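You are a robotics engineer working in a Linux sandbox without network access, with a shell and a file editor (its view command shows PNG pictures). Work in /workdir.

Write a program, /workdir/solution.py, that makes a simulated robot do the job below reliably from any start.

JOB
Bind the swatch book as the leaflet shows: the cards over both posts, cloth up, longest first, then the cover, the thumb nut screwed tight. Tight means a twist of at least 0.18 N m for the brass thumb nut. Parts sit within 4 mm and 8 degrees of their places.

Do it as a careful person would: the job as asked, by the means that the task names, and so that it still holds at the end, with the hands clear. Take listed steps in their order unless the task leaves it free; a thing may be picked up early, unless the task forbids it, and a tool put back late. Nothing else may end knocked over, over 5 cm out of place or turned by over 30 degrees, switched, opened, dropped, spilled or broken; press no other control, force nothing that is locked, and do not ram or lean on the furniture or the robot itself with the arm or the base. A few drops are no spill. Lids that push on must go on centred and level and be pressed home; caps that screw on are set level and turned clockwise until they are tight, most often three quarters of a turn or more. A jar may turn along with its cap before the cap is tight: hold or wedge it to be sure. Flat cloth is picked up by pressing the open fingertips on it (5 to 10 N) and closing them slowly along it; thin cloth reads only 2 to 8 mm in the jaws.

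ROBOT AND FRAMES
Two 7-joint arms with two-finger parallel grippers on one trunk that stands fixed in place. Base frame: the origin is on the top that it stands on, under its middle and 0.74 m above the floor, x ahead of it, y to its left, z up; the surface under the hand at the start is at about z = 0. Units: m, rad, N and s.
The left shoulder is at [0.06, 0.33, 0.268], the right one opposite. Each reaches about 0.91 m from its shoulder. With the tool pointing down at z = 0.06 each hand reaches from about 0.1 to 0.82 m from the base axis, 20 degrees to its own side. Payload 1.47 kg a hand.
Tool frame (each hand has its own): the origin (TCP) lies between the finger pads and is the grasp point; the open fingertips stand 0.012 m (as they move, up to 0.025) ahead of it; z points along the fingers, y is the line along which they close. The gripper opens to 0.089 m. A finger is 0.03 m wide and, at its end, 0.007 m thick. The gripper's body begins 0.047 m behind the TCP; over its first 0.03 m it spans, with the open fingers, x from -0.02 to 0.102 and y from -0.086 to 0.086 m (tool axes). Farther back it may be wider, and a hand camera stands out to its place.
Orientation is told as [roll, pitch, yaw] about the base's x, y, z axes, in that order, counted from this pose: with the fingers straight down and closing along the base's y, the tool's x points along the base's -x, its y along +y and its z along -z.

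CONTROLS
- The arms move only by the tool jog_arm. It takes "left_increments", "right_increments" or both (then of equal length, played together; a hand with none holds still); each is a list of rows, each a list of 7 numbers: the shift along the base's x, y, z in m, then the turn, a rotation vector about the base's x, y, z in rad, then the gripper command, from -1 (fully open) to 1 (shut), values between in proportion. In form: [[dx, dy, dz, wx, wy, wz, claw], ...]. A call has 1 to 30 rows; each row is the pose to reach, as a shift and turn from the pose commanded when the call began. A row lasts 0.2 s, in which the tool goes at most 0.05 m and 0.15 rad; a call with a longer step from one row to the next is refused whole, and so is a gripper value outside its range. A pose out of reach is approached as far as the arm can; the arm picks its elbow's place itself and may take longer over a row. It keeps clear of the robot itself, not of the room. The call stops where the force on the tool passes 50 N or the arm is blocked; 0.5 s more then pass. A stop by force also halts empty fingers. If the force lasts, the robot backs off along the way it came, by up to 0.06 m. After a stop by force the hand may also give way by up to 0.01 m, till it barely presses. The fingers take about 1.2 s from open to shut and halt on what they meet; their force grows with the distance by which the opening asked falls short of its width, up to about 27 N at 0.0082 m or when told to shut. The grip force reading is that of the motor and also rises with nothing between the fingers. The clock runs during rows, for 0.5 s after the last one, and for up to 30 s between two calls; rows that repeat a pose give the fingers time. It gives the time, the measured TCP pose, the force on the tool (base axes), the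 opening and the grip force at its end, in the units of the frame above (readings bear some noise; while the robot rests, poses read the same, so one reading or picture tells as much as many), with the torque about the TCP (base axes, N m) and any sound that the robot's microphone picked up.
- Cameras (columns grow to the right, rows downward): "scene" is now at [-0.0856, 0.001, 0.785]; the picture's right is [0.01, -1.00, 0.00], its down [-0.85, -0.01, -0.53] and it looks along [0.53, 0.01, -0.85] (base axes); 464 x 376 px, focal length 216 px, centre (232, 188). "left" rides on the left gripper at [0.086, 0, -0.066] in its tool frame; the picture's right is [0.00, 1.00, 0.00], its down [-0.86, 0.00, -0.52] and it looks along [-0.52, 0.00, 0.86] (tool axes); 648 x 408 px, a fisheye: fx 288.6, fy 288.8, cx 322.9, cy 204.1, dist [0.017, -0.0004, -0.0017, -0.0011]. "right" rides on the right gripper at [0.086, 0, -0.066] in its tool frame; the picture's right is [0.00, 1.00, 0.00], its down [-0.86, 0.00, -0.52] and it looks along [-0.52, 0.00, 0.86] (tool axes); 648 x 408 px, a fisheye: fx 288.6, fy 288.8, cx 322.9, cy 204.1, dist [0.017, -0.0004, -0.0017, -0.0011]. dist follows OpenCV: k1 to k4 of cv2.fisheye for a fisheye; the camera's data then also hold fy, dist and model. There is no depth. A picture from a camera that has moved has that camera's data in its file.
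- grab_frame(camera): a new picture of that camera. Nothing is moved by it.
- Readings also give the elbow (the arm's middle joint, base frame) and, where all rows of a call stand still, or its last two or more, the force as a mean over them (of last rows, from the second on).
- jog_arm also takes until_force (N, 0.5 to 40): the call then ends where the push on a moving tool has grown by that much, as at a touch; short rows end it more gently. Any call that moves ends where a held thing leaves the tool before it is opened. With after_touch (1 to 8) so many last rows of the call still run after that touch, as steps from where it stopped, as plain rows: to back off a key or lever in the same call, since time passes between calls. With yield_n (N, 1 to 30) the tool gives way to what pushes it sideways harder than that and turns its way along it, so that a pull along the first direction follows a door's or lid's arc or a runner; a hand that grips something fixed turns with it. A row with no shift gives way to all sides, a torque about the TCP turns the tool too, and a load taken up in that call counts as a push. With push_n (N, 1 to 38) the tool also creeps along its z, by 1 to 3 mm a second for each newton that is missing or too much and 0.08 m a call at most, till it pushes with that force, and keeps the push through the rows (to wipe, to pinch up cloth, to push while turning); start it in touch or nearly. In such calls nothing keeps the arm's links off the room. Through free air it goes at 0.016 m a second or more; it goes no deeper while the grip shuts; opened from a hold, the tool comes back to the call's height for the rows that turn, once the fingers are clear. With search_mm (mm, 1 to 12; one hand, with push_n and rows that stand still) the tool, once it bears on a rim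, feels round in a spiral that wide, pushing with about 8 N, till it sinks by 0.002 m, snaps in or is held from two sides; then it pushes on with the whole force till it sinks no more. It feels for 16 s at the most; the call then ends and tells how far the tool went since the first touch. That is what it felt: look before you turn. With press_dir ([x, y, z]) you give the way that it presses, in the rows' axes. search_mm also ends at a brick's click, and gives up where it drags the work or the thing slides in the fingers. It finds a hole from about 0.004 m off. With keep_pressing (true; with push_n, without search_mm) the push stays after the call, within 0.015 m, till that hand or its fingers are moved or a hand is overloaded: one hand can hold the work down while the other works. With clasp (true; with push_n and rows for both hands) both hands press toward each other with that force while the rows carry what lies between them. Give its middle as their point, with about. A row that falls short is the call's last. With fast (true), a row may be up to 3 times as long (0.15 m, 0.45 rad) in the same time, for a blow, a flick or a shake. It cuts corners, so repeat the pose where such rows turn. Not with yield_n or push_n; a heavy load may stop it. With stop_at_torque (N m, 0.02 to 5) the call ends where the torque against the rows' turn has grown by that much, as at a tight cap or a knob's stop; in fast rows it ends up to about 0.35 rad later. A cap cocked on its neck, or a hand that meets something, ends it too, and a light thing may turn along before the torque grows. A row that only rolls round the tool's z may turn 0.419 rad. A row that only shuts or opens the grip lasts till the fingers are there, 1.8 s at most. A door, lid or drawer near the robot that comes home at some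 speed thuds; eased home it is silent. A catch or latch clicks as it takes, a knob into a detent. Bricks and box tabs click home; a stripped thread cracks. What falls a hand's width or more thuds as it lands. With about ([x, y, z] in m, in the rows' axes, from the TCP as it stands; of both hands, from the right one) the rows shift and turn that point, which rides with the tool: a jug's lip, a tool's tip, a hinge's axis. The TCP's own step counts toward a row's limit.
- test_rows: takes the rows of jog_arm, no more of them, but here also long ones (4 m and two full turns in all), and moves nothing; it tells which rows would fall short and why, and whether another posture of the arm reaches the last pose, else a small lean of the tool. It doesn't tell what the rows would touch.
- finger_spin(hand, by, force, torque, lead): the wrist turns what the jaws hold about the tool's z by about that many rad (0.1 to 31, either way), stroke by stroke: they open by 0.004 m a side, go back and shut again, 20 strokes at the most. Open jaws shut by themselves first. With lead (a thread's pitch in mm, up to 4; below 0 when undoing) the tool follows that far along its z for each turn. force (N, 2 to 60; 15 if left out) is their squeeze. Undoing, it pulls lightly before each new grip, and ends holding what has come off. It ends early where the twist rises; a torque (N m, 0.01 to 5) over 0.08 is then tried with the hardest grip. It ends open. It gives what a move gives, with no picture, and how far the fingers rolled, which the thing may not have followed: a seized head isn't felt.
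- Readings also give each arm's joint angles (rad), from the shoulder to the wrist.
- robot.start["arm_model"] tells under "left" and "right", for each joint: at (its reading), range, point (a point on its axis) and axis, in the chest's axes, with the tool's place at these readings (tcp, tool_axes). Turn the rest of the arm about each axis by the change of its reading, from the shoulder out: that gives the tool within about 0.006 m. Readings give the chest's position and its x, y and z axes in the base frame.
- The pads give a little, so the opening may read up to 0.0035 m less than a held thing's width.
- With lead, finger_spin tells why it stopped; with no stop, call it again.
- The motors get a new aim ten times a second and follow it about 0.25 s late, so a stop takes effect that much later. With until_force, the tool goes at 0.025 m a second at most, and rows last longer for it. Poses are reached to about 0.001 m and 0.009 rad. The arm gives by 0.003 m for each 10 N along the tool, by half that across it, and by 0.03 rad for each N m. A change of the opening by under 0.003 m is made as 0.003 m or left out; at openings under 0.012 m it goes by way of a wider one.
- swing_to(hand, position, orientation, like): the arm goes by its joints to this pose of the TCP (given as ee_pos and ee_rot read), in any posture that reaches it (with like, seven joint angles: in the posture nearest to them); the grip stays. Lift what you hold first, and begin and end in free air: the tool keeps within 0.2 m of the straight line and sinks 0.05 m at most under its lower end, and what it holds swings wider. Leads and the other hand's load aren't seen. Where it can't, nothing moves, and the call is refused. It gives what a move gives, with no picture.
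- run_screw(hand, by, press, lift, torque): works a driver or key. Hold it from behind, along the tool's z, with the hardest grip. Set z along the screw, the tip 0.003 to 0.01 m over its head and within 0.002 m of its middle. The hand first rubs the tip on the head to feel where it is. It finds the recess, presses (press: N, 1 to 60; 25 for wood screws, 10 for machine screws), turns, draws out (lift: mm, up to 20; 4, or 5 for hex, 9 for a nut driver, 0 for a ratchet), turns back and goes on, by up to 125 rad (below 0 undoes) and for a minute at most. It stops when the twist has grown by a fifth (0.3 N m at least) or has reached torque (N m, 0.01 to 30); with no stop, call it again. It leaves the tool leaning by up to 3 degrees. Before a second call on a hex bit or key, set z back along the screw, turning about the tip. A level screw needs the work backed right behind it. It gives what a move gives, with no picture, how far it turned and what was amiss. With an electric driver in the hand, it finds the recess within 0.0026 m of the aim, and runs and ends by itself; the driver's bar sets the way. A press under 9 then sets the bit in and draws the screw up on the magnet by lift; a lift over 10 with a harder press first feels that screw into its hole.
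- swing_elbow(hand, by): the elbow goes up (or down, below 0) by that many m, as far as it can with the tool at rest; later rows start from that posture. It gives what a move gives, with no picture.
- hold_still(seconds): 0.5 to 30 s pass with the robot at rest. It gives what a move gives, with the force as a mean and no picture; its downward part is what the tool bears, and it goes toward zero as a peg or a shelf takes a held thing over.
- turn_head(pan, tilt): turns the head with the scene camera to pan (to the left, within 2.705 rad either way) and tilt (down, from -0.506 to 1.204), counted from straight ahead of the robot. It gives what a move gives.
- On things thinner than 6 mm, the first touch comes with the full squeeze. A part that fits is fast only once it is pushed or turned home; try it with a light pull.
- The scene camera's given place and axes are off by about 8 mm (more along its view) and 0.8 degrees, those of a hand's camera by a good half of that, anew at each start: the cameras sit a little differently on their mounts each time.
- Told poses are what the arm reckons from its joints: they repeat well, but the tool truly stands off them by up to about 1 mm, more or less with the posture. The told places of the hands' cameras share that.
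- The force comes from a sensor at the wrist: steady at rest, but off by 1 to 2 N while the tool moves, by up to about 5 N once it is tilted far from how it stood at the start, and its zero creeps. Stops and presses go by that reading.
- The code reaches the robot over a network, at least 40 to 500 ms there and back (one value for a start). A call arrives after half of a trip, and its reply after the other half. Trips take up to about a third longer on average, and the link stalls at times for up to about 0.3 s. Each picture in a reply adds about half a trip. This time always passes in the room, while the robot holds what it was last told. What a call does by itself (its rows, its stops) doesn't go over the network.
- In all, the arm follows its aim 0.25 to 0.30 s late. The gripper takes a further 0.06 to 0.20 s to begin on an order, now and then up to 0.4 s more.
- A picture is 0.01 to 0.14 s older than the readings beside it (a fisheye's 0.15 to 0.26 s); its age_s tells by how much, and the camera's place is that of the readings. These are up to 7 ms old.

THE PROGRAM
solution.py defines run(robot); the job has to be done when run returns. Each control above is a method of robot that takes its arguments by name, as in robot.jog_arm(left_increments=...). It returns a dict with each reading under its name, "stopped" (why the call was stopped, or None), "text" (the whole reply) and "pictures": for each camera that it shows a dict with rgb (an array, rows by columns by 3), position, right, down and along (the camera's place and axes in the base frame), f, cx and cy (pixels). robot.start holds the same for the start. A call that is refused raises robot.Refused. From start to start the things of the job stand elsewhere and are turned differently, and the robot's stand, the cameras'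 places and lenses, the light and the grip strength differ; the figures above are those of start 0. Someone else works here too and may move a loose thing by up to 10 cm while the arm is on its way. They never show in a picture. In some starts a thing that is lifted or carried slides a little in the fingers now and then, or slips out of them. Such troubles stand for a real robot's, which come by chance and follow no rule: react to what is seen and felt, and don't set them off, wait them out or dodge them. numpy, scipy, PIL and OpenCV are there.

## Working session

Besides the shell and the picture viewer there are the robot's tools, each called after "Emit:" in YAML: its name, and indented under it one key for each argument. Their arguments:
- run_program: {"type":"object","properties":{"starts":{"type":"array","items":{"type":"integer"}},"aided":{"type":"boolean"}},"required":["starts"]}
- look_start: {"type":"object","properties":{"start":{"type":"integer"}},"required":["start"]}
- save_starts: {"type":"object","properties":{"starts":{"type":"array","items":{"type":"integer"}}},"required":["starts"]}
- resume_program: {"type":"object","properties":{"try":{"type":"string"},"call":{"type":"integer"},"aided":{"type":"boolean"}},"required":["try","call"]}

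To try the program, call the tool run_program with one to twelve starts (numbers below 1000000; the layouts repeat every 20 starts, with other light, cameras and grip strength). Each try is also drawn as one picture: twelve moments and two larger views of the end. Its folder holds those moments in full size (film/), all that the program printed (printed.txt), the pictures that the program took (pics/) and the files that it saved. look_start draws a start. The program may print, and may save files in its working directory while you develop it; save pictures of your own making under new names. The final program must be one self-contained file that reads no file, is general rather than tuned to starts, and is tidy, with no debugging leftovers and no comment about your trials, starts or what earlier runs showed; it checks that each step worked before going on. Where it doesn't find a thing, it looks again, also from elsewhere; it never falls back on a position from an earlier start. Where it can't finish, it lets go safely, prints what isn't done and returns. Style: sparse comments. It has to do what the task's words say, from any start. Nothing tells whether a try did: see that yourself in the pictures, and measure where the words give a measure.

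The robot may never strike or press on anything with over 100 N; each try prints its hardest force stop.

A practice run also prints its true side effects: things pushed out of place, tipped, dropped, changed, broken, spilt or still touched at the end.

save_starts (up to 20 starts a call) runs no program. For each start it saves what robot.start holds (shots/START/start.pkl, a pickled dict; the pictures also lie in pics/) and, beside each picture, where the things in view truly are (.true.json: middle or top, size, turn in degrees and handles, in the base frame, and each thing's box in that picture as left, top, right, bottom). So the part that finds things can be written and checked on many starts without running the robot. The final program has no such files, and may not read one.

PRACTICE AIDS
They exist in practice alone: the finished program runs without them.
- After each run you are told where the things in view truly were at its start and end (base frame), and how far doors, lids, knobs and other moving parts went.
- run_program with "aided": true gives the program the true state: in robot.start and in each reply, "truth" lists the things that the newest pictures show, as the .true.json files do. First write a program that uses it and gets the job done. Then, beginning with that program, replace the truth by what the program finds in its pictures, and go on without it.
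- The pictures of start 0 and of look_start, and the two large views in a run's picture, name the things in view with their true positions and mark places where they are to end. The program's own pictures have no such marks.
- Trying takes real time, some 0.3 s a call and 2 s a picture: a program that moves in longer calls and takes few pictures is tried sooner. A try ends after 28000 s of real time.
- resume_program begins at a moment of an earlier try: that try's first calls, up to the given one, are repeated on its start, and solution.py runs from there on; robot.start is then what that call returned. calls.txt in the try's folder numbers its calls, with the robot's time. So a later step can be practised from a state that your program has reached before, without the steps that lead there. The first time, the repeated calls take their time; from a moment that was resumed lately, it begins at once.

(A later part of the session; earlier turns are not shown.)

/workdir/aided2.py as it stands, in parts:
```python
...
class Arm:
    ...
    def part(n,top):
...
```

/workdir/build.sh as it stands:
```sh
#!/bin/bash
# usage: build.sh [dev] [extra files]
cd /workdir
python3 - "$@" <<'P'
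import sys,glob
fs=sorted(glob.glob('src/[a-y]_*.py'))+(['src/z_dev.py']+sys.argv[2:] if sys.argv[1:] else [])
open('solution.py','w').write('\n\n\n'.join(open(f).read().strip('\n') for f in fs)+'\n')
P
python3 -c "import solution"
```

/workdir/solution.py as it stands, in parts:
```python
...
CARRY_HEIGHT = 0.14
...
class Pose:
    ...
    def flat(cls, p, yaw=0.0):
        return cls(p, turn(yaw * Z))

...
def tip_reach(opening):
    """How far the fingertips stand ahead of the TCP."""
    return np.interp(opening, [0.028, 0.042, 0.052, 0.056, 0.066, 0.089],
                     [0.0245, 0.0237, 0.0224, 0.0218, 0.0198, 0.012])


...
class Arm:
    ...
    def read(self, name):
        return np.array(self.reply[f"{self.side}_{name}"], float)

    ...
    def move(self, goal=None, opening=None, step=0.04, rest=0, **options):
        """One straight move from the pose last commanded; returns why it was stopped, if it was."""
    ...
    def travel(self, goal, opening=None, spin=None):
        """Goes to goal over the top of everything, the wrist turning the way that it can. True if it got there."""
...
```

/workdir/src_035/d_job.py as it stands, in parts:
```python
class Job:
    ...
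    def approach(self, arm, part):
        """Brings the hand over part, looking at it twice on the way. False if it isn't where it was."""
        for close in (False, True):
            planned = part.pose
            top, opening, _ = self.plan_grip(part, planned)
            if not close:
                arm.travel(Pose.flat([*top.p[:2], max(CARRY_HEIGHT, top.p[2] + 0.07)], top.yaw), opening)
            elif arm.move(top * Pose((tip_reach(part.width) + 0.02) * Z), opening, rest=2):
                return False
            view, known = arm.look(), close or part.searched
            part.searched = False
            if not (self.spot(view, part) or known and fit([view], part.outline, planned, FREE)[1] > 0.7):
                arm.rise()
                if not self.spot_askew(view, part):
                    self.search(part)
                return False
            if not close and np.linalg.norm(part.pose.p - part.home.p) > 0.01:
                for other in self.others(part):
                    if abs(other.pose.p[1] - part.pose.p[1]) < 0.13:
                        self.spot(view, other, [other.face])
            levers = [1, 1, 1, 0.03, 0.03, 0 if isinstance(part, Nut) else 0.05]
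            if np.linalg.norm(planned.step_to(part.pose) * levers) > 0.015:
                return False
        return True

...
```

View /workdir/v/m134.png

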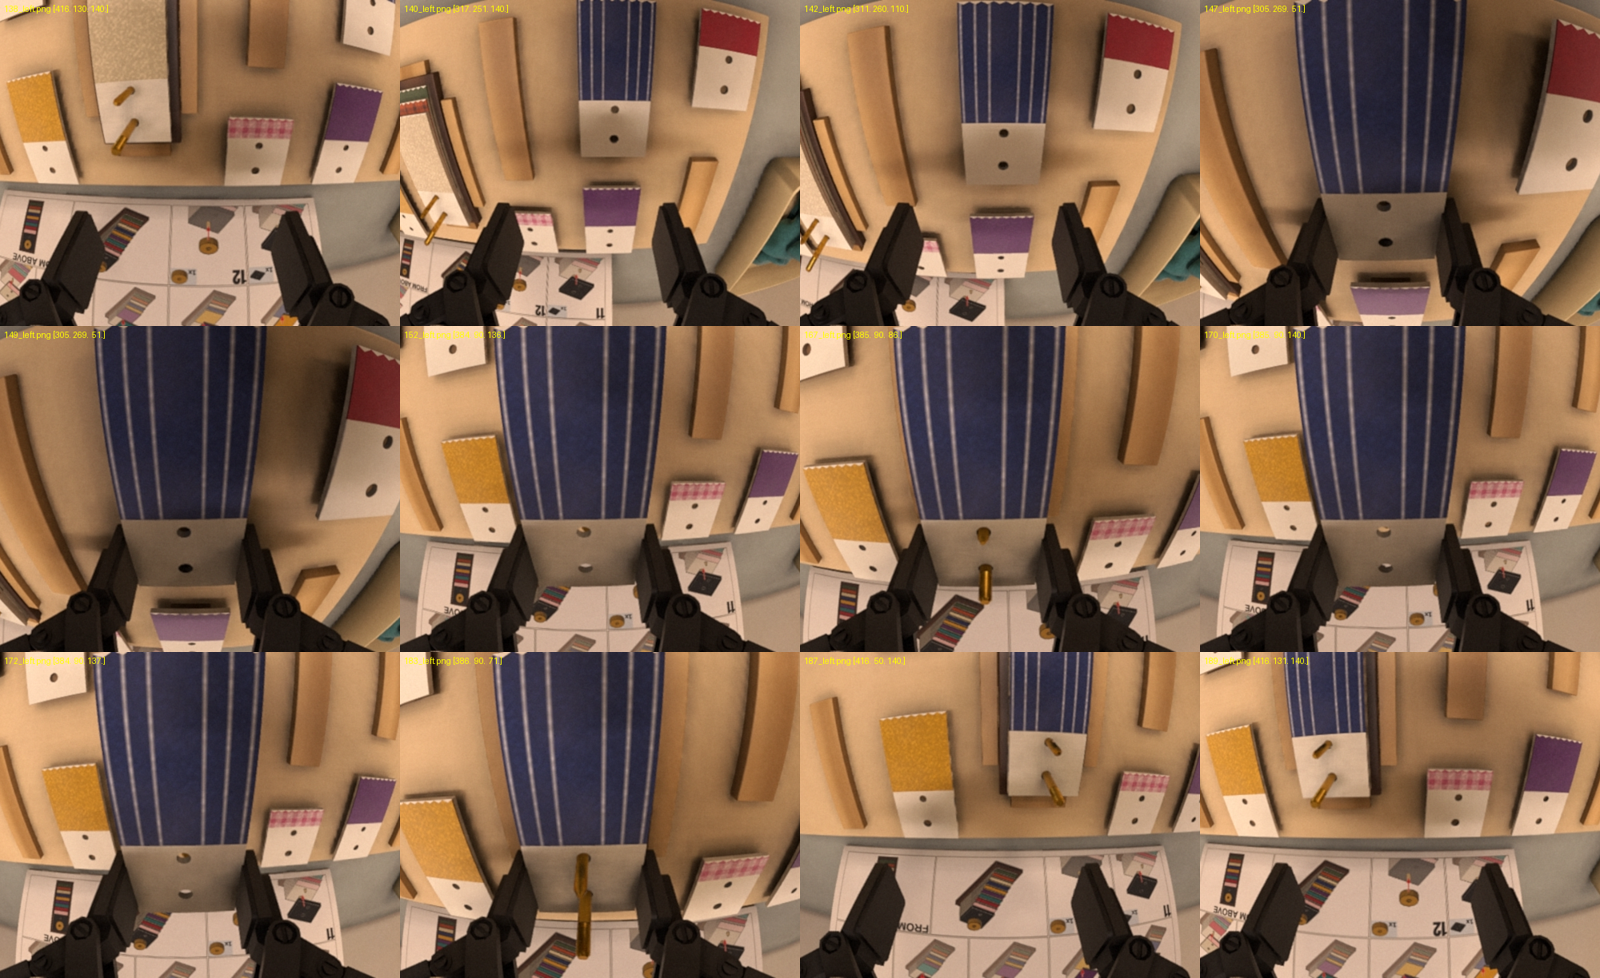

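View /workdir/v/m.png

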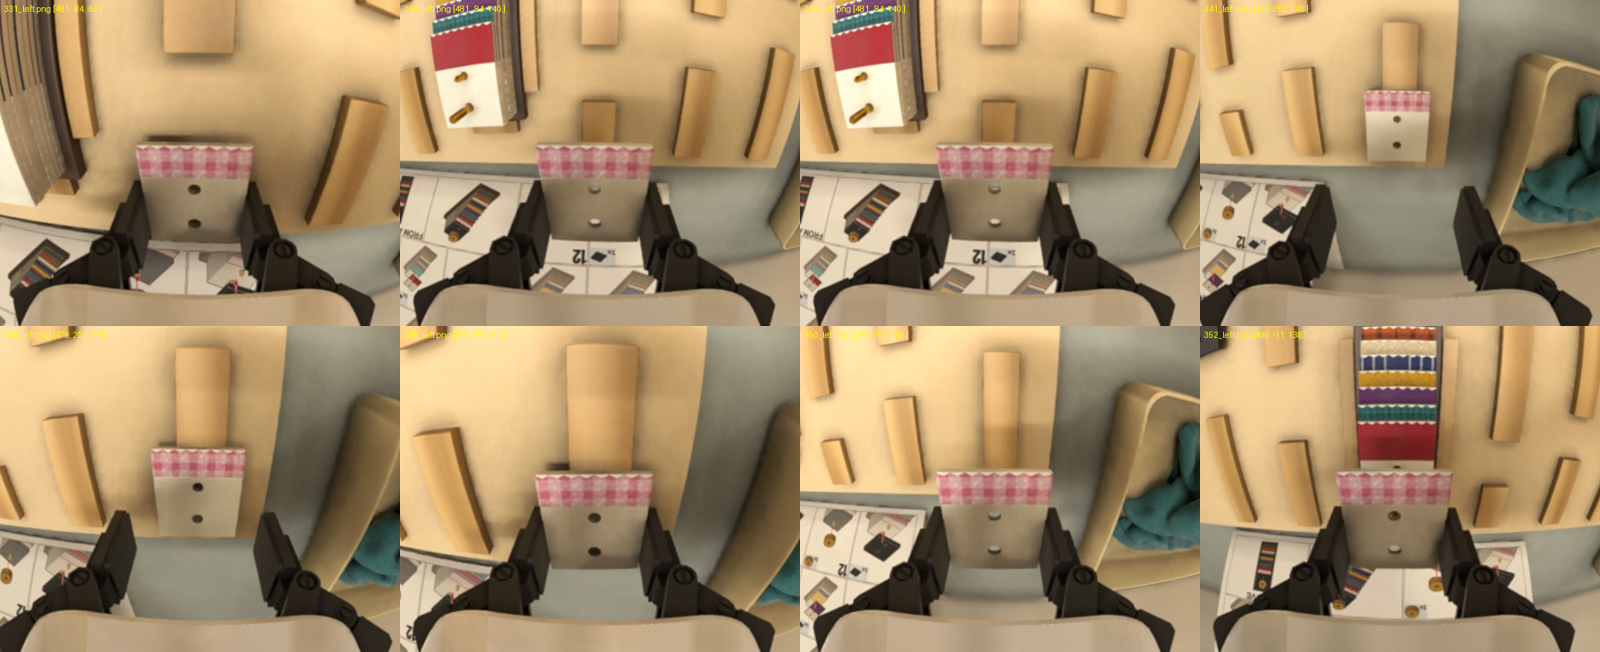

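```bash
cd /workdir && grep -H "travel<approach" runs/*/log.txt | wc -l; grep -H "travel<approach" runs/*/log.txt | grep -i "short\|stopped" | cut -c1-330 | head -40
```

```text
230
```

```bash
cd /workdir && python - <<'E'
p='src/d_job.py'; s=open(p).read()
old='''            if not close:
                arm.travel(Pose.flat([*top.p[:2], max(CARRY_HEIGHT, top.p[2] + 0.07)], top.yaw), opening)
            elif arm.move(top * Pose((tip_reach(part.width) + 0.02) * Z), opening, rest=2):
                return False
'''
new='''            if close:
                arrived = not arm.move(top * Pose((tip_reach(part.width) + 0.02) * Z), opening, rest=2)
            else:
                arrived = arm.travel(Pose.flat([*top.p[:2], max(CARRY_HEIGHT, top.p[2] + 0.07)], top.yaw), opening)
            if not arrived:
                return False
'''
assert old in s
s=s.replace(old,new)
old2='''"""Brings the hand over part, looking at it twice on the way. False if it isn't where it was."""'''
new2='''"""Brings the hand over part, looking at it twice on the way. False if either isn't where it should be."""'''
assert old2 in s
s=s.replace(old2,new2)
open(p,'w').write(s)
E
./build.sh && cp solution.py sol_035.py && rm -rf src_035 && cp -r src src_035 && awk 'length>120' solution.py | wc -l && diff sol_031.py solution.py | tail -32
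```

```text
0
<                 self.aim, self.spin = self.pose, self.pose.yaw
---
>             with contextlib.suppress(self.robot.Refused):
>                 self.reply = self.robot.swing_to(hand=self.side, position=[0.36, y * self.sign, z],
>                                                  orientation=[0, 0, 0], like=WORK_POSTURE)
>             self.aim, self.spin = self.pose, self.pose.yaw
>             if not self.is_wound():
>                 break
820c824,825
<             arm.unwind()
---
>             if arm.is_wound():
>                 arm.unwind()
1037c1042
<         """Brings the hand over part, looking at it twice on the way. False if it isn't where it was."""
---
>         """Brings the hand over part, looking at it twice on the way. False if either isn't where it should be."""
1041,1043c1046,1050
<             if not close:
<                 arm.travel(Pose.flat([*top.p[:2], max(CARRY_HEIGHT, top.p[2] + 0.07)], top.yaw), opening)
<             elif arm.move(top * Pose((tip_reach(part.width) + 0.02) * Z), opening, rest=2):
---
>             if close:
>                 arrived = not arm.move(top * Pose((tip_reach(part.width) + 0.02) * Z), opening, rest=2)
>             else:
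>                 arrived = arm.travel(Pose.flat([*top.p[:2], max(CARRY_HEIGHT, top.p[2] + 0.07)], top.yaw), opening)
>             if not arrived:
1268a1276,1279
>             if arm.is_wound():  # the shoulder creeps round with each trip to the book
>                 arm.travel(Pose((0.36, 0.2 * arm.sign, 0.33)))
>                 arm.unwind()
>                 self.measure_posts(arm, self.look_at_book(arm))
```

Emit:
run_program:
  starts: [140,141,144,145,147,149,150,151,154,159,174,194]
  aided: false

```text
start 140: the program ran to its end; ended at 720 s after 443 calls; force stops 0; side effects: none; picture: runs/035_start140/film.png
truly, at the start (base frame, m): green swatch card middle [0.332, 0.135, 0.038], turned -90.0 degrees; orange swatch card middle [0.434, -0.14, 0.038], turned -90.0 degrees; cream swatch card middle [0.439, 0.305, 0.038], turned -90.0 degrees; blue swatch card middle [0.315, 0.22, 0.038], turned -90.0 degrees; yellow swatch card middle [0.45, -0.055, 0.038], turned -90.0 degrees; purple swatch card middle [0.455, 0.22, 0.038], turned -90.0 degrees; teal swatch card middle [0.299, -0.055, 0.038], turned -90.0 degrees; red swatch card middle [0.293, 0.305, 0.038], turned -90.0 degrees; pink swatch card middle [0.472, 0.135, 0.038], turned -90.0 degrees; black book cover middle [0.282, -0.14, 0.04], turned -90.0 degrees; brass thumb nut middle [0.36, -0.225, 0.035], turned -90.0 degrees; swatch book back middle [0.38, 0.04, 0.061], turned -90.0 degrees; swatch work board middle [0.38, 0.04, 0.018], turned -90.0 degrees; swatch book leaflet middle [0.635, 0.05, 0.133], turned -89.0 degrees; teal t-shirt middle [0.527, 0.554, 0.036], its own corners (two of the hem, then the upper outer ends) [[0.519, 0.572, 0.025], [0.513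, 0.552, 0.005], [0.588, 0.535, 0.005], [0.423, 0.53, 0.012]], the middle of its top edge [0.524, 0.492, 0.005], 19% lying open; sample basket middle [0.52, 0.55, 0.03], turned -90.0 degrees
truly, at the end (base frame, m): green swatch card middle [0.38, 0.04, 0.039], turned -90.0 degrees; orange swatch card middle [0.385, 0.04, 0.043], turned -90.0 degrees; cream swatch card middle [0.391, 0.04, 0.047], turned -90.0 degrees; blue swatch card middle [0.396, 0.04, 0.051], turned -90.0 degrees; yellow swatch card middle [0.402, 0.041, 0.055], turned -91.0 degrees; purple swatch card middle [0.407, 0.04, 0.059], turned -91.0 degrees; teal swatch card middle [0.412, 0.04, 0.063], turned -90.0 degrees; red swatch card middle [0.418, 0.04, 0.067], turned -90.0 degrees; pink swatch card middle [0.423, 0.04, 0.071], turned -90.0 degrees; black book cover middle [0.429, 0.04, 0.077], turned -90.0 degrees; brass thumb nut middle [0.44, 0.04, 0.088], turned -134.0 degrees; teal t-shirt middle [0.527, 0.554, 0.036], its own corners (two of the hem, then the upper outer ends) [[0.519, 0.572, 0.025], [0.513, 0.552, 0.005], [0.588, 0.535, 0.005], [0.423, 0.53, 0.012]], the middle of its top edge [0.524, 0.492, 0.005], 19% lying open; sample basket middle [0.52, 0.55, 0.03], turned -90.0 degrees; checked neckerchief middle [0.542, -0.468, 0.021], its own corners [[0.514, -0.506, 0.001], [0.441, -0.419, 0.004], [0.515, -0.406, 0.025], [0.67, -0.557, 0.001]], 26% lying open; swatch book back middle [0.38, 0.04, 0.061], turned -90.0 degrees; swatch work board middle [0.38, 0.04, 0.018], turned -90.0 degrees
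the 151 mm card is on
the 140 mm card is on
the 131 mm card is on
the 118 mm card is on
the 107 mm card is on
the 96 mm card is on
the 85 mm card is on
the 74 mm card is on
the 66 mm card is on
the cover is on
the thumb nut is tightened with 0.30 N m
the thumb nut is on

start 141: the program ran to its end; ended at 749 s after 456 calls; force stops 0; side effects: none; picture: runs/035_start141/film.png
truly, at the start (base frame, m): green swatch card middle [0.332, 0.085, 0.038], turned -90.0 degrees; orange swatch card middle [0.434, -0.19, 0.038], turned -90.0 degrees; cream swatch card middle [0.439, 0.255, 0.038], turned -90.0 degrees; blue swatch card middle [0.315, 0.17, 0.038], turned -90.0 degrees; yellow swatch card middle [0.45, -0.105, 0.038], turned -90.0 degrees; purple swatch card middle [0.455, 0.17, 0.038], turned -90.0 degrees; teal swatch card middle [0.299, -0.105, 0.038], turned -90.0 degrees; red swatch card middle [0.293, 0.255, 0.038], turned -90.0 degrees; pink swatch card middle [0.472, 0.085, 0.038], turned -90.0 degrees; black book cover middle [0.282, -0.19, 0.04], turned -90.0 degrees; brass thumb nut middle [0.36, -0.275, 0.035], turned -90.0 degrees; swatch book back middle [0.38, -0.01, 0.061], turned -90.0 degrees; swatch work board middle [0.38, -0.01, 0.018], turned -90.0 degrees; swatch book leaflet middle [0.643, -0.017, 0.133], turned -92.0 degrees; teal t-shirt middle [0.527, 0.504, 0.036], its own corners (two of the hem, then the upper outer ends) [[0.519, 0.522, 0.025], [0.513, 0.502, 0.005], [0.588, 0.485, 0.005], [0.423, 0.48, 0.012]], the middle of its top edge [0.524, 0.442, 0.005], 19% lying open; sample basket middle [0.52, 0.5, 0.03], turned -90.0 degrees
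truly, at the end (base frame, m): green swatch card middle [0.38, -0.01, 0.039], turned -91.0 degrees; orange swatch card middle [0.386, -0.01, 0.043], turned -91.0 degrees; cream swatch card middle [0.391, -0.01, 0.047], turned -91.0 degrees; blue swatch card middle [0.396, -0.01, 0.051], turned -91.0 degrees; yellow swatch card middle [0.402, -0.01, 0.055], turned -91.0 degrees; purple swatch card middle [0.407, -0.01, 0.059], turned -91.0 degrees; teal swatch card middle [0.413, -0.01, 0.063], turned -91.0 degrees; red swatch card middle [0.418, -0.01, 0.067], turned -91.0 degrees; pink swatch card middle [0.423, -0.01, 0.071], turned -90.0 degrees; black book cover middle [0.429, -0.01, 0.077], turned -91.0 degrees; brass thumb nut middle [0.44, -0.01, 0.088], turned -134.0 degrees; teal t-shirt middle [0.527, 0.504, 0.036], its own corners (two of the hem, then the upper outer ends) [[0.519, 0.522, 0.025], [0.513, 0.502, 0.005], [0.588, 0.485, 0.005], [0.423, 0.48, 0.012]], the middle of its top edge [0.524, 0.442, 0.005], 19% lying open; sample basket middle [0.52, 0.5, 0.03], turned -90.0 degrees; checked neckerchief middle [0.542, -0.518, 0.021], its own corners [[0.514, -0.556, 0.001], [0.441, -0.469, 0.004], [0.515, -0.456, 0.025], [0.67, -0.607, 0.001]], 26% lying open; swatch book back middle [0.38, -0.01, 0.061], turned -90.0 degrees; swatch work board middle [0.38, -0.01, 0.018], turned -90.0 degrees
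the 151 mm card is on
the 139 mm card is on
the 131 mm card is on
the 117 mm card is on
the 106 mm card is on
the 95 mm card is on
the 85 mm card is on
the 73 mm card is on
the 66 mm card is on
the cover is on
the thumb nut is tightened with 0.28 N m
the thumb nut is on

start 144: the program ran to its end; ended at 697 s after 445 calls; force stops 0; side effects: none; picture: runs/035_start144/film.png
truly, at the start (base frame, m): green swatch card middle [0.332, 0.085, 0.038], turned -90.0 degrees; orange swatch card middle [0.434, -0.19, 0.038], turned -90.0 degrees; cream swatch card middle [0.439, 0.255, 0.038], turned -90.0 degrees; blue swatch card middle [0.315, 0.17, 0.038], turned -90.0 degrees; yellow swatch card middle [0.45, -0.105, 0.038], turned -90.0 degrees; purple swatch card middle [0.455, 0.17, 0.038], turned -90.0 degrees; teal swatch card middle [0.299, -0.105, 0.038], turned -90.0 degrees; red swatch card middle [0.293, 0.255, 0.038], turned -90.0 degrees; pink swatch card middle [0.472, 0.085, 0.038], turned -90.0 degrees; black book cover middle [0.282, -0.19, 0.04], turned -90.0 degrees; brass thumb nut middle [0.36, -0.275, 0.035], turned -90.0 degrees; swatch book back middle [0.38, -0.01, 0.061], turned -90.0 degrees; swatch work board middle [0.38, -0.01, 0.018], turned -90.0 degrees; swatch book leaflet middle [0.642, 0.006, 0.133], turned -91.0 degrees; checked neckerchief middle [0.542, -0.518, 0.021], its own corners [[0.514, -0.556, 0.001], [0.441, -0.469, 0.004], [0.515, -0.456, 0.025], [0.67, -0.607, 0.001]], 26% lying open
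truly, at the end (base frame, m): green swatch card middle [0.381, -0.01, 0.039], turned -90.0 degrees; orange swatch card middle [0.386, -0.01, 0.043], turned -90.0 degrees; cream swatch card middle [0.392, -0.011, 0.047], turned -90.0 degrees; blue swatch card middle [0.397, -0.011, 0.051], turned -90.0 degrees; yellow swatch card middle [0.402, -0.01, 0.055], turned -90.0 degrees; purple swatch card middle [0.408, -0.01, 0.059], turned -90.0 degrees; teal swatch card middle [0.413, -0.01, 0.063], turned -91.0 degrees; red swatch card middle [0.419, -0.01, 0.067], turned -92.0 degrees; pink swatch card middle [0.425, -0.01, 0.071], turned -91.0 degrees; black book cover middle [0.43, -0.01, 0.077], turned -91.0 degrees; brass thumb nut middle [0.44, -0.01, 0.088], turned -123.0 degrees; teal t-shirt middle [0.527, 0.504, 0.036], its own corners (two of the hem, then the upper outer ends) [[0.519, 0.522, 0.025], [0.513, 0.502, 0.005], [0.588, 0.485, 0.005], [0.423, 0.48, 0.012]], the middle of its top edge [0.524, 0.442, 0.005], 19% lying open; sample basket middle [0.52, 0.5, 0.03], turned -90.0 degrees; checked neckerchief middle [0.542, -0.518, 0.021], its own corners [[0.514, -0.556, 0.001], [0.441, -0.469, 0.004], [0.515, -0.456, 0.025], [0.67, -0.607, 0.001]], 26% lying open; swatch book back middle [0.38, -0.01, 0.061], turned -90.0 degrees; swatch work board middle [0.38, -0.01, 0.018], turned -90.0 degrees
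the 150 mm card is on
the 138 mm card is on
the 132 mm card is on
the 118 mm card is on
the 106 mm card is on
the 95 mm card is on
the 84 mm card is on
the 73 mm card is on
the 66 mm card is on
the cover is on
the thumb nut is tightened with 0.28 N m
the thumb nut is on

start 145: the program ran to its end; ended at 773 s after 444 calls; force stops 0; side effects: none; picture: runs/035_start145/film.png
truly, at the start (base frame, m): green swatch card middle [0.332, 0.085, 0.038], turned -90.0 degrees; orange swatch card middle [0.434, -0.19, 0.038], turned -90.0 degrees; cream swatch card middle [0.439, 0.255, 0.038], turned -90.0 degrees; blue swatch card middle [0.315, 0.17, 0.038], turned -90.0 degrees; yellow swatch card middle [0.45, -0.105, 0.038], turned -90.0 degrees; purple swatch card middle [0.455, 0.17, 0.038], turned -90.0 degrees; teal swatch card middle [0.299, -0.105, 0.038], turned -90.0 degrees; red swatch card middle [0.293, 0.255, 0.038], turned -90.0 degrees; pink swatch card middle [0.472, 0.085, 0.038], turned -90.0 degrees; black book cover middle [0.282, -0.19, 0.04], turned -90.0 degrees; brass thumb nut middle [0.36, -0.275, 0.035], turned -90.0 degrees; swatch book back middle [0.38, -0.01, 0.061], turned -90.0 degrees; swatch work board middle [0.38, -0.01, 0.018], turned -90.0 degrees; swatch book leaflet middle [0.639, -0.005, 0.133], turned -88.0 degrees; teal t-shirt middle [0.527, 0.504, 0.036], its own corners (two of the hem, then the upper outer ends) [[0.519, 0.522, 0.025], [0.513, 0.502, 0.005], [0.588, 0.485, 0.005], [0.423, 0.48, 0.012]], the middle of its top edge [0.524, 0.442, 0.005], 19% lying open; sample basket middle [0.52, 0.5, 0.03], turned -90.0 degrees
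truly, at the end (base frame, m): green swatch card middle [0.38, -0.009, 0.039], turned -90.0 degrees; orange swatch card middle [0.385, -0.009, 0.043], turned -90.0 degrees; cream swatch card middle [0.391, -0.01, 0.047], turned -90.0 degrees; blue swatch card middle [0.396, -0.01, 0.051], turned -90.0 degrees; yellow swatch card middle [0.401, -0.01, 0.055], turned -91.0 degrees; purple swatch card middle [0.407, -0.01, 0.059], turned -91.0 degrees; teal swatch card middle [0.412, -0.009, 0.063], turned -91.0 degrees; red swatch card middle [0.417, -0.009, 0.067], turned -91.0 degrees; pink swatch card middle [0.423, -0.009, 0.071], turned -91.0 degrees; black book cover middle [0.429, -0.009, 0.077], turned -91.0 degrees; brass thumb nut middle [0.439, -0.01, 0.088], turned -131.0 degrees; teal t-shirt middle [0.527, 0.504, 0.036], its own corners (two of the hem, then the upper outer ends) [[0.519, 0.522, 0.025], [0.513, 0.502, 0.005], [0.588, 0.485, 0.005], [0.423, 0.48, 0.012]], the middle of its top edge [0.524, 0.442, 0.005], 19% lying open; sample basket middle [0.52, 0.5, 0.03], turned -90.0 degrees; checked neckerchief middle [0.542, -0.518, 0.021], its own corners [[0.514, -0.556, 0.001], [0.441, -0.469, 0.004], [0.515, -0.456, 0.025], [0.67, -0.607, 0.001]], 26% lying open; swatch book back middle [0.379, -0.01, 0.061], turned -90.0 degrees; swatch work board middle [0.38, -0.01, 0.018], turned -90.0 degrees
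the 150 mm card is on
the 139 mm card is on
the 130 mm card is on
the 117 mm card is on
the 106 mm card is on
the 95 mm card is on
the 85 mm card is on
the 73 mm card is on
the 66 mm card is on
the cover is on
the thumb nut is tightened with 0.28 N m
the thumb nut is on

start 147: the program ran to its end; ended at 980 s after 623 calls; force stops 0; side effects: none; picture: runs/035_start147/film.png
truly, at the start (base frame, m): green swatch card middle [0.332, 0.085, 0.038], turned -90.0 degrees; orange swatch card middle [0.434, -0.19, 0.038], turned -90.0 degrees; cream swatch card middle [0.439, 0.255, 0.038], turned -90.0 degrees; blue swatch card middle [0.315, 0.17, 0.038], turned -90.0 degrees; yellow swatch card middle [0.45, -0.105, 0.038], turned -90.0 degrees; purple swatch card middle [0.455, 0.17, 0.038], turned -90.0 degrees; teal swatch card middle [0.299, -0.105, 0.038], turned -90.0 degrees; red swatch card middle [0.293, 0.255, 0.038], turned -90.0 degrees; pink swatch card middle [0.472, 0.085, 0.038], turned -90.0 degrees; black book cover middle [0.282, -0.19, 0.04], turned -90.0 degrees; brass thumb nut middle [0.36, -0.275, 0.035], turned -90.0 degrees; swatch book back middle [0.38, -0.01, 0.061], turned -90.0 degrees; swatch work board middle [0.38, -0.01, 0.018], turned -90.0 degrees; swatch book leaflet middle [0.644, 0.004, 0.133], turned -88.0 degrees
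truly, at the end (base frame, m): green swatch card middle [0.379, -0.01, 0.039], turned -91.0 degrees; orange swatch card middle [0.384, -0.01, 0.043], turned -91.0 degrees; cream swatch card middle [0.39, -0.01, 0.047], turned -91.0 degrees; blue swatch card middle [0.395, -0.01, 0.051], turned -91.0 degrees; yellow swatch card middle [0.401, -0.011, 0.055], turned -91.0 degrees; purple swatch card middle [0.407, -0.01, 0.059], turned -90.0 degrees; teal swatch card middle [0.412, -0.01, 0.063], turned -90.0 degrees; red swatch card middle [0.417, -0.01, 0.067], turned -90.0 degrees; pink swatch card middle [0.423, -0.011, 0.071], turned -90.0 degrees; black book cover middle [0.429, -0.011, 0.077], turned -90.0 degrees; brass thumb nut middle [0.439, -0.01, 0.088], turned -133.0 degrees; teal t-shirt middle [0.527, 0.504, 0.036], its own corners (two of the hem, then the upper outer ends) [[0.519, 0.522, 0.025], [0.513, 0.502, 0.005], [0.588, 0.485, 0.005], [0.423, 0.48, 0.012]], the middle of its top edge [0.524, 0.442, 0.005], 19% lying open; sample basket middle [0.52, 0.5, 0.03], turned -90.0 degrees; checked neckerchief middle [0.542, -0.518, 0.021], its own corners [[0.514, -0.556, 0.001], [0.441, -0.469, 0.004], [0.515, -0.456, 0.025], [0.67, -0.607, 0.001]], 26% lying open; swatch book back middle [0.379, -0.01, 0.061], turned -90.0 degrees; swatch work board middle [0.38, -0.01, 0.018], turned -90.0 degrees
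the 151 mm card is on
the 140 mm card is on
the 132 mm card is on
the 118 mm card is on
the 107 mm card is on
the 96 mm card is on
the 85 mm card is on
the 74 mm card is on
the 66 mm card is on
the cover is on
the thumb nut is tightened with 0.31 N m
the thumb nut is on

start 149: the program ran to its end; ended at 830 s after 454 calls; force stops 0; side effects: none; picture: runs/035_start149/film.png
truly, at the start (base frame, m): green swatch card middle [0.332, 0.085, 0.038], turned -90.0 degrees; orange swatch card middle [0.434, -0.19, 0.038], turned -90.0 degrees; cream swatch card middle [0.439, 0.255, 0.038], turned -90.0 degrees; blue swatch card middle [0.315, 0.17, 0.038], turned -90.0 degrees; yellow swatch card middle [0.45, -0.105, 0.038], turned -90.0 degrees; purple swatch card middle [0.455, 0.17, 0.038], turned -90.0 degrees; teal swatch card middle [0.299, -0.105, 0.038], turned -90.0 degrees; red swatch card middle [0.293, 0.255, 0.038], turned -90.0 degrees; pink swatch card middle [0.472, 0.085, 0.038], turned -90.0 degrees; black book cover middle [0.282, -0.19, 0.04], turned -90.0 degrees; brass thumb nut middle [0.36, -0.275, 0.035], turned -90.0 degrees; swatch book back middle [0.38, -0.01, 0.061], turned -90.0 degrees; swatch work board middle [0.38, -0.01, 0.018], turned -90.0 degrees; swatch book leaflet middle [0.641, -0.009, 0.133], turned -89.0 degrees; teal t-shirt middle [0.527, 0.504, 0.036], its own corners (two of the hem, then the upper outer ends) [[0.519, 0.522, 0.025], [0.513, 0.502, 0.005], [0.588, 0.485, 0.005], [0.423, 0.48, 0.012]], the middle of its top edge [0.524, 0.442, 0.005], 19% lying open; sample basket middle [0.52, 0.5, 0.03], turned -90.0 degrees
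truly, at the end (base frame, m): green swatch card middle [0.38, -0.009, 0.039], turned -90.0 degrees; orange swatch card middle [0.385, -0.009, 0.043], turned -90.0 degrees; cream swatch card middle [0.39, -0.009, 0.047], turned -90.0 degrees; blue swatch card middle [0.396, -0.009, 0.051], turned -90.0 degrees; yellow swatch card middle [0.401, -0.009, 0.055], turned -90.0 degrees; purple swatch card middle [0.407, -0.009, 0.059], turned -90.0 degrees; teal swatch card middle [0.412, -0.009, 0.063], turned -90.0 degrees; red swatch card middle [0.418, -0.009, 0.067], turned -90.0 degrees; pink swatch card middle [0.423, -0.009, 0.071], turned -90.0 degrees; black book cover middle [0.429, -0.009, 0.077], turned -91.0 degrees; brass thumb nut middle [0.44, -0.009, 0.088], turned -137.0 degrees; teal t-shirt middle [0.527, 0.504, 0.036], its own corners (two of the hem, then the upper outer ends) [[0.519, 0.522, 0.025], [0.513, 0.502, 0.005], [0.588, 0.485, 0.005], [0.423, 0.48, 0.012]], the middle of its top edge [0.524, 0.442, 0.005], 19% lying open; sample basket middle [0.52, 0.5, 0.03], turned -90.0 degrees; checked neckerchief middle [0.542, -0.518, 0.021], its own corners [[0.514, -0.556, 0.001], [0.441, -0.469, 0.004], [0.515, -0.456, 0.025], [0.67, -0.607, 0.001]], 26% lying open; swatch book back middle [0.38, -0.009, 0.061], turned -90.0 degrees; swatch work board middle [0.38, -0.01, 0.018], turned -90.0 degrees
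the 151 mm card is on
the 138 mm card is on
the 131 mm card is on
the 118 mm card is on
the 106 mm card is on
the 96 mm card is on
the 84 mm card is on
the 74 mm card is on
the 66 mm card is on
the cover is on
the thumb nut is tightened with 0.27 N m
the thumb nut is on

start 150: the program ran to its end; ended at 894 s after 467 calls; force stops 0; side effects: none; picture: runs/035_start150/film.png
truly, at the start (base frame, m): green swatch card middle [0.332, 0.035, 0.038], turned -90.0 degrees; orange swatch card middle [0.434, -0.24, 0.038], turned -90.0 degrees; cream swatch card middle [0.439, 0.205, 0.038], turned -90.0 degrees; blue swatch card middle [0.315, 0.12, 0.038], turned -90.0 degrees; yellow swatch card middle [0.45, -0.155, 0.038], turned -90.0 degrees; purple swatch card middle [0.455, 0.12, 0.038], turned -90.0 degrees; teal swatch card middle [0.299, -0.155, 0.038], turned -90.0 degrees; red swatch card middle [0.293, 0.205, 0.038], turned -90.0 degrees; pink swatch card middle [0.472, 0.035, 0.038], turned -90.0 degrees; black book cover middle [0.282, -0.24, 0.04], turned -90.0 degrees; brass thumb nut middle [0.36, -0.325, 0.035], turned -90.0 degrees; swatch book back middle [0.38, -0.06, 0.061], turned -90.0 degrees; swatch book leaflet middle [0.63, -0.062, 0.133], turned -91.0 degrees; swatch work board middle [0.38, -0.06, 0.018], turned -90.0 degrees; teal t-shirt middle [0.527, 0.454, 0.036], its own corners (two of the hem, then the upper outer ends) [[0.519, 0.472, 0.025], [0.513, 0.452, 0.005], [0.588, 0.435, 0.005], [0.423, 0.43, 0.012]], the middle of its top edge [0.524, 0.392, 0.005], 19% lying open; sample basket middle [0.52, 0.45, 0.03], turned -90.0 degrees
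truly, at the end (base frame, m): green swatch card middle [0.38, -0.059, 0.039], turned -91.0 degrees; orange swatch card middle [0.386, -0.059, 0.043], turned -91.0 degrees; cream swatch card middle [0.391, -0.06, 0.047], turned -91.0 degrees; blue swatch card middle [0.397, -0.06, 0.051], turned -91.0 degrees; yellow swatch card middle [0.402, -0.06, 0.055], turned -91.0 degrees; purple swatch card middle [0.408, -0.06, 0.059], turned -91.0 degrees; teal swatch card middle [0.413, -0.06, 0.063], turned -91.0 degrees; red swatch card middle [0.418, -0.06, 0.067], turned -91.0 degrees; pink swatch card middle [0.424, -0.06, 0.071], turned -91.0 degrees; black book cover middle [0.43, -0.06, 0.077], turned -90.0 degrees; brass thumb nut middle [0.44, -0.06, 0.088], turned -132.0 degrees; teal t-shirt middle [0.527, 0.454, 0.036], its own corners (two of the hem, then the upper outer ends) [[0.519, 0.472, 0.025], [0.513, 0.452, 0.005], [0.588, 0.435, 0.005], [0.423, 0.43, 0.012]], the middle of its top edge [0.524, 0.392, 0.005], 19% lying open; sample basket middle [0.52, 0.45, 0.03], turned -90.0 degrees; checked neckerchief middle [0.542, -0.568, 0.021], its own corners [[0.514, -0.606, 0.001], [0.441, -0.519, 0.004], [0.515, -0.506, 0.025], [0.671, -0.657, 0.001]], 26% lying open; swatch book back middle [0.38, -0.06, 0.061], turned -90.0 degrees; swatch work board middle [0.38, -0.06, 0.018], turned -90.0 degrees
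the 151 mm card is on
the 139 mm card is on
the 131 mm card is on
the 117 mm card is on
the 107 mm card is on
the 95 mm card is on
the 84 mm card is on
the 73 mm card is on
the 66 mm card is on
the cover is on
the thumb nut is tightened with 0.27 N m
the thumb nut is on

start 151: the program ran to its end; ended at 840 s after 462 calls; force stops 0; side effects: none; picture: runs/035_start151/film.png
truly, at the start (base frame, m): green swatch card middle [0.332, 0.085, 0.038], turned -90.0 degrees; orange swatch card middle [0.434, -0.19, 0.038], turned -90.0 degrees; cream swatch card middle [0.439, 0.255, 0.038], turned -90.0 degrees; blue swatch card middle [0.315, 0.17, 0.038], turned -90.0 degrees; yellow swatch card middle [0.45, -0.105, 0.038], turned -90.0 degrees; purple swatch card middle [0.455, 0.17, 0.038], turned -90.0 degrees; teal swatch card middle [0.299, -0.105, 0.038], turned -90.0 degrees; red swatch card middle [0.293, 0.255, 0.038], turned -90.0 degrees; pink swatch card middle [0.472, 0.085, 0.038], turned -90.0 degrees; black book cover middle [0.282, -0.19, 0.04], turned -90.0 degrees; brass thumb nut middle [0.36, -0.275, 0.035], turned -90.0 degrees; swatch book leaflet middle [0.643, -0.092, 0.133], turned -90.0 degrees; swatch book back middle [0.38, -0.01, 0.061], turned -90.0 degrees; swatch work board middle [0.38, -0.01, 0.018], turned -90.0 degrees
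truly, at the end (base frame, m): green swatch card middle [0.38, -0.01, 0.039], turned -90.0 degrees; orange swatch card middle [0.385, -0.009, 0.043], turned -91.0 degrees; cream swatch card middle [0.391, -0.009, 0.047], turned -91.0 degrees; blue swatch card middle [0.397, -0.009, 0.051], turned -91.0 degrees; yellow swatch card middle [0.402, -0.009, 0.055], turned -91.0 degrees; purple swatch card middle [0.408, -0.01, 0.059], turned -91.0 degrees; teal swatch card middle [0.413, -0.009, 0.063], turned -91.0 degrees; red swatch card middle [0.418, -0.01, 0.067], turned -91.0 degrees; pink swatch card middle [0.423, -0.009, 0.071], turned -91.0 degrees; black book cover middle [0.429, -0.009, 0.077], turned -91.0 degrees; brass thumb nut middle [0.44, -0.01, 0.088], turned -132.0 degrees; teal t-shirt middle [0.527, 0.504, 0.036], its own corners (two of the hem, then the upper outer ends) [[0.519, 0.522, 0.025], [0.513, 0.502, 0.005], [0.588, 0.485, 0.005], [0.423, 0.48, 0.012]], the middle of its top edge [0.524, 0.442, 0.005], 19% lying open; sample basket middle [0.52, 0.5, 0.03], turned -90.0 degrees; checked neckerchief middle [0.542, -0.518, 0.021], its own corners [[0.514, -0.556, 0.001], [0.441, -0.469, 0.004], [0.515, -0.456, 0.025], [0.67, -0.607, 0.001]], 26% lying open; swatch book back middle [0.38, -0.01, 0.061], turned -90.0 degrees; swatch book leaflet middle [0.643, -0.092, 0.133], turned -90.0 degrees
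the 151 mm card is on
the 139 mm card is on
the 131 mm card is on
the 118 mm card is on
the 107 mm card is on
the 96 mm card is on
the 85 mm card is on
the 74 mm card is on
the 66 mm card is on
the cover is on
the thumb nut is tightened with 0.28 N m
the thumb nut is on

start 154: the program ran to its end; ended at 731 s after 430 calls; force stops 0; side effects: none; picture: runs/035_start154/film.png
truly, at the start (base frame, m): green swatch card middle [0.282, 0.185, 0.038], turned -90.0 degrees; orange swatch card middle [0.383, -0.09, 0.038], turned -90.0 degrees; cream swatch card middle [0.389, 0.355, 0.038], turned -90.0 degrees; blue swatch card middle [0.265, 0.27, 0.038], turned -90.0 degrees; yellow swatch card middle [0.4, -0.005, 0.038], turned -90.0 degrees; purple swatch card middle [0.405, 0.27, 0.038], turned -90.0 degrees; teal swatch card middle [0.249, -0.005, 0.038], turned -90.0 degrees; red swatch card middle [0.243, 0.355, 0.038], turned -90.0 degrees; pink swatch card middle [0.422, 0.185, 0.038], turned -90.0 degrees; black book cover middle [0.232, -0.09, 0.04], turned -90.0 degrees; brass thumb nut middle [0.31, -0.175, 0.035], turned -90.0 degrees; swatch book leaflet middle [0.595, 0.065, 0.133], turned -91.0 degrees; teal t-shirt middle [0.478, 0.604, 0.036], its own corners (two of the hem, then the upper outer ends) [[0.469, 0.622, 0.025], [0.463, 0.601, 0.005], [0.538, 0.585, 0.005], [0.373, 0.58, 0.012]], the middle of its top edge [0.474, 0.542, 0.005], 19% lying open; swatch book back middle [0.33, 0.09, 0.061], turned -90.0 degrees; sample basket middle [0.47, 0.6, 0.03], turned -90.0 degrees; swatch work board middle [0.33, 0.09, 0.018], turned -90.0 degrees
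truly, at the end (base frame, m): green swatch card middle [0.329, 0.091, 0.039], turned -90.0 degrees; orange swatch card middle [0.335, 0.091, 0.043], turned -90.0 degrees; cream swatch card middle [0.341, 0.092, 0.047], turned -91.0 degrees; blue swatch card middle [0.346, 0.091, 0.051], turned -91.0 degrees; yellow swatch card middle [0.351, 0.091, 0.055], turned -91.0 degrees; purple swatch card middle [0.357, 0.091, 0.059], turned -91.0 degrees; teal swatch card middle [0.362, 0.091, 0.063], turned -90.0 degrees; red swatch card middle [0.367, 0.091, 0.067], turned -90.0 degrees; pink swatch card middle [0.374, 0.091, 0.071], turned -90.0 degrees; black book cover middle [0.379, 0.091, 0.077], turned -90.0 degrees; brass thumb nut middle [0.389, 0.091, 0.088], turned -129.0 degrees; teal t-shirt middle [0.478, 0.604, 0.036], its own corners (two of the hem, then the upper outer ends) [[0.469, 0.622, 0.025], [0.463, 0.601, 0.005], [0.538, 0.585, 0.005], [0.373, 0.58, 0.012]], the middle of its top edge [0.474, 0.542, 0.005], 19% lying open; sample basket middle [0.47, 0.6, 0.03], turned -90.0 degrees; checked neckerchief middle [0.492, -0.419, 0.021], its own corners [[0.464, -0.456, 0.001], [0.391, -0.37, 0.004], [0.465, -0.356, 0.025], [0.62, -0.507, 0.001]], 26% lying open; swatch book back middle [0.329, 0.091, 0.061], turned -90.0 degrees; swatch work board middle [0.33, 0.09, 0.018], turned -90.0 degrees
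the 151 mm card is on
the 140 mm card is on
the 132 mm card is on
the 117 mm card is on
the 107 mm card is on
the 96 mm card is on
the 85 mm card is on
the 73 mm card is on
the 66 mm card is on
the cover is on
the thumb nut is tightened with 0.30 N m
the thumb nut is on

start 159: the program ran to its end; ended at 826 s after 494 calls; force stops 0; side effects: none; picture: runs/035_start159/film.png
truly, at the start (base frame, m): green swatch card middle [0.282, 0.135, 0.038], turned -90.0 degrees; orange swatch card middle [0.384, -0.14, 0.038], turned -90.0 degrees; cream swatch card middle [0.389, 0.305, 0.038], turned -90.0 degrees; blue swatch card middle [0.265, 0.22, 0.038], turned -90.0 degrees; yellow swatch card middle [0.4, -0.055, 0.038], turned -90.0 degrees; purple swatch card middle [0.405, 0.22, 0.038], turned -90.0 degrees; teal swatch card middle [0.249, -0.055, 0.038], turned -90.0 degrees; red swatch card middle [0.243, 0.305, 0.038], turned -90.0 degrees; pink swatch card middle [0.422, 0.135, 0.038], turned -90.0 degrees; black book cover middle [0.232, -0.14, 0.04], turned -90.0 degrees; brass thumb nut middle [0.31, -0.225, 0.035], turned -90.0 degrees; swatch book leaflet middle [0.589, 0.073, 0.133], turned -90.0 degrees; swatch book back middle [0.33, 0.04, 0.061], turned -90.0 degrees; swatch work board middle [0.33, 0.04, 0.018], turned -90.0 degrees; checked neckerchief middle [0.492, -0.468, 0.021], its own corners [[0.464, -0.506, 0.001], [0.391, -0.419, 0.004], [0.465, -0.406, 0.025], [0.62, -0.557, 0.001]], 26% lying open; teal t-shirt middle [0.477, 0.554, 0.036], its own corners (two of the hem, then the upper outer ends) [[0.469, 0.572, 0.025], [0.463, 0.552, 0.005], [0.538, 0.535, 0.005], [0.373, 0.53, 0.012]], the middle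 of its top edge [0.474, 0.492, 0.005], 19% lying open
truly, at the end (base frame, m): green swatch card middle [0.33, 0.04, 0.039], turned -91.0 degrees; orange swatch card middle [0.336, 0.04, 0.043], turned -91.0 degrees; cream swatch card middle [0.341, 0.04, 0.047], turned -91.0 degrees; blue swatch card middle [0.346, 0.04, 0.051], turned -91.0 degrees; yellow swatch card middle [0.352, 0.041, 0.055], turned -91.0 degrees; purple swatch card middle [0.358, 0.04, 0.059], turned -91.0 degrees; teal swatch card middle [0.362, 0.04, 0.063], turned -91.0 degrees; red swatch card middle [0.368, 0.04, 0.067], turned -91.0 degrees; pink swatch card middle [0.374, 0.04, 0.071], turned -91.0 degrees; black book cover middle [0.38, 0.04, 0.077], turned -90.0 degrees; brass thumb nut middle [0.39, 0.04, 0.088], turned -166.0 degrees; teal t-shirt middle [0.477, 0.554, 0.036], its own corners (two of the hem, then the upper outer ends) [[0.469, 0.572, 0.025], [0.463, 0.552, 0.005], [0.538, 0.535, 0.005], [0.373, 0.53, 0.012]], the middle of its top edge [0.474, 0.492, 0.005], 19% lying open; sample basket middle [0.47, 0.55, 0.03], turned -90.0 degrees; checked neckerchief middle [0.492, -0.468, 0.021], its own corners [[0.464, -0.506, 0.001], [0.391, -0.419, 0.004], [0.465, -0.406, 0.025], [0.62, -0.557, 0.001]], 26% lying open; swatch book back middle [0.33, 0.04, 0.061], turned -90.0 degrees; swatch work board middle [0.33, 0.04, 0.018], turned -90.0 degrees
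the 151 mm card is on
the 139 mm card is on
the 131 mm card is on
the 117 mm card is on
the 106 mm card is on
the 96 mm card is on
the 85 mm card is on
the 73 mm card is on
the 66 mm card is on
the cover is on
the thumb nut is tightened with 0.28 N m
the thumb nut is on

start 174: the program ran to its end; ended at 709 s after 431 calls; force stops 0; side effects: none; picture: runs/035_start174/film.png
truly, at the start (base frame, m): green swatch card middle [0.282, 0.185, 0.038], turned -90.0 degrees; orange swatch card middle [0.384, -0.09, 0.038], turned -90.0 degrees; cream swatch card middle [0.389, 0.355, 0.038], turned -90.0 degrees; blue swatch card middle [0.265, 0.27, 0.038], turned -90.0 degrees; yellow swatch card middle [0.4, -0.005, 0.038], turned -90.0 degrees; purple swatch card middle [0.405, 0.27, 0.038], turned -90.0 degrees; teal swatch card middle [0.249, -0.005, 0.038], turned -90.0 degrees; red swatch card middle [0.243, 0.355, 0.038], turned -90.0 degrees; pink swatch card middle [0.422, 0.185, 0.038], turned -90.0 degrees; black book cover middle [0.232, -0.09, 0.04], turned -90.0 degrees; brass thumb nut middle [0.31, -0.175, 0.035], turned -90.0 degrees; swatch book back middle [0.33, 0.09, 0.061], turned -90.0 degrees; swatch book leaflet middle [0.595, 0.065, 0.133], turned -91.0 degrees; swatch work board middle [0.33, 0.09, 0.018], turned -90.0 degrees; teal t-shirt middle [0.477, 0.604, 0.036], its own corners (two of the hem, then the upper outer ends) [[0.469, 0.622, 0.025], [0.463, 0.602, 0.005], [0.538, 0.585, 0.005], [0.373, 0.58, 0.012]], the middle of its top edge [0.474, 0.542, 0.005], 19% lying open; sample basket middle [0.47, 0.6, 0.03], turned -90.0 degrees
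truly, at the end (base frame, m): green swatch card middle [0.33, 0.09, 0.039], turned -90.0 degrees; orange swatch card middle [0.336, 0.091, 0.043], turned -90.0 degrees; cream swatch card middle [0.341, 0.09, 0.047], turned -91.0 degrees; blue swatch card middle [0.347, 0.091, 0.051], turned -91.0 degrees; yellow swatch card middle [0.352, 0.09, 0.055], turned -91.0 degrees; purple swatch card middle [0.358, 0.09, 0.059], turned -91.0 degrees; teal swatch card middle [0.363, 0.09, 0.063], turned -91.0 degrees; red swatch card middle [0.369, 0.09, 0.067], turned -91.0 degrees; pink swatch card middle [0.374, 0.09, 0.071], turned -90.0 degrees; black book cover middle [0.379, 0.09, 0.077], turned -91.0 degrees; brass thumb nut middle [0.39, 0.09, 0.088], turned -130.0 degrees; teal t-shirt middle [0.477, 0.604, 0.036], its own corners (two of the hem, then the upper outer ends) [[0.469, 0.622, 0.025], [0.463, 0.602, 0.005], [0.538, 0.585, 0.005], [0.373, 0.58, 0.012]], the middle of its top edge [0.474, 0.542, 0.005], 19% lying open; sample basket middle [0.47, 0.6, 0.03], turned -90.0 degrees; checked neckerchief middle [0.492, -0.418, 0.021], its own corners [[0.464, -0.456, 0.001], [0.391, -0.369, 0.004], [0.465, -0.356, 0.025], [0.62, -0.507, 0.001]], 26% lying open; swatch book back middle [0.33, 0.09, 0.061], turned -90.0 degrees; swatch work board middle [0.33, 0.09, 0.018], turned -90.0 degrees
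the 151 mm card is on
the 140 mm card is on
the 132 mm card is on
the 117 mm card is on
the 107 mm card is on
the 95 mm card is on
the 85 mm card is on
the 73 mm card is on
the 66 mm card is on
the cover is on
the thumb nut is tightened with 0.25 N m
the thumb nut is on

start 194: the program ran to its end; ended at 762 s after 456 calls; force stops 0; side effects: none; picture: runs/035_start194/film.png
truly, at the start (base frame, m): green swatch card middle [0.282, 0.185, 0.038], turned -90.0 degrees; orange swatch card middle [0.384, -0.09, 0.038], turned -90.0 degrees; cream swatch card middle [0.389, 0.355, 0.038], turned -90.0 degrees; blue swatch card middle [0.265, 0.27, 0.038], turned -90.0 degrees; yellow swatch card middle [0.4, -0.005, 0.038], turned -90.0 degrees; purple swatch card middle [0.405, 0.27, 0.038], turned -90.0 degrees; teal swatch card middle [0.249, -0.005, 0.038], turned -90.0 degrees; red swatch card middle [0.243, 0.355, 0.038], turned -90.0 degrees; pink swatch card middle [0.422, 0.185, 0.038], turned -90.0 degrees; black book cover middle [0.232, -0.09, 0.04], turned -90.0 degrees; brass thumb nut middle [0.31, -0.175, 0.035], turned -90.0 degrees; swatch book back middle [0.33, 0.09, 0.061], turned -90.0 degrees; swatch book leaflet middle [0.595, 0.065, 0.133], turned -91.0 degrees; teal t-shirt middle [0.477, 0.604, 0.036], its own corners (two of the hem, then the upper outer ends) [[0.469, 0.622, 0.025], [0.463, 0.602, 0.005], [0.538, 0.585, 0.005], [0.373, 0.58, 0.012]], the middle of its top edge [0.474, 0.542, 0.005], 19% lying open; swatch work board middle [0.33, 0.09, 0.018], turned -90.0 degrees; sample basket middle [0.47, 0.6, 0.03], turned -90.0 degrees
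truly, at the end (base frame, m): green swatch card middle [0.33, 0.09, 0.039], turned -90.0 degrees; orange swatch card middle [0.335, 0.09, 0.043], turned -90.0 degrees; cream swatch card middle [0.341, 0.09, 0.047], turned -91.0 degrees; blue swatch card middle [0.346, 0.09, 0.051], turned -91.0 degrees; yellow swatch card middle [0.351, 0.091, 0.055], turned -91.0 degrees; purple swatch card middle [0.357, 0.091, 0.059], turned -91.0 degrees; teal swatch card middle [0.362, 0.09, 0.063], turned -91.0 degrees; red swatch card middle [0.368, 0.09, 0.067], turned -91.0 degrees; pink swatch card middle [0.373, 0.09, 0.071], turned -91.0 degrees; black book cover middle [0.379, 0.09, 0.077], turned -91.0 degrees; brass thumb nut middle [0.39, 0.09, 0.088], turned -129.0 degrees; teal t-shirt middle [0.477, 0.604, 0.036], its own corners (two of the hem, then the upper outer ends) [[0.469, 0.622, 0.025], [0.463, 0.602, 0.005], [0.538, 0.585, 0.005], [0.373, 0.58, 0.012]], the middle of its top edge [0.474, 0.542, 0.005], 19% lying open; sample basket middle [0.47, 0.6, 0.03], turned -90.0 degrees; checked neckerchief middle [0.492, -0.418, 0.021], its own corners [[0.464, -0.456, 0.001], [0.391, -0.369, 0.004], [0.465, -0.356, 0.025], [0.62, -0.507, 0.001]], 26% lying open; swatch book back middle [0.33, 0.09, 0.061], turned -90.0 degrees; swatch work board middle [0.33, 0.09, 0.018], turned -90.0 degrees
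the 151 mm card is on
the 140 mm card is on
the 132 mm card is on
the 117 mm card is on
the 107 mm card is on
the 95 mm card is on
the 85 mm card is on
the 73 mm card is on
the 66 mm card is on
the cover is on
the thumb nut is tightened with 0.21 N m
the thumb nut is on
```

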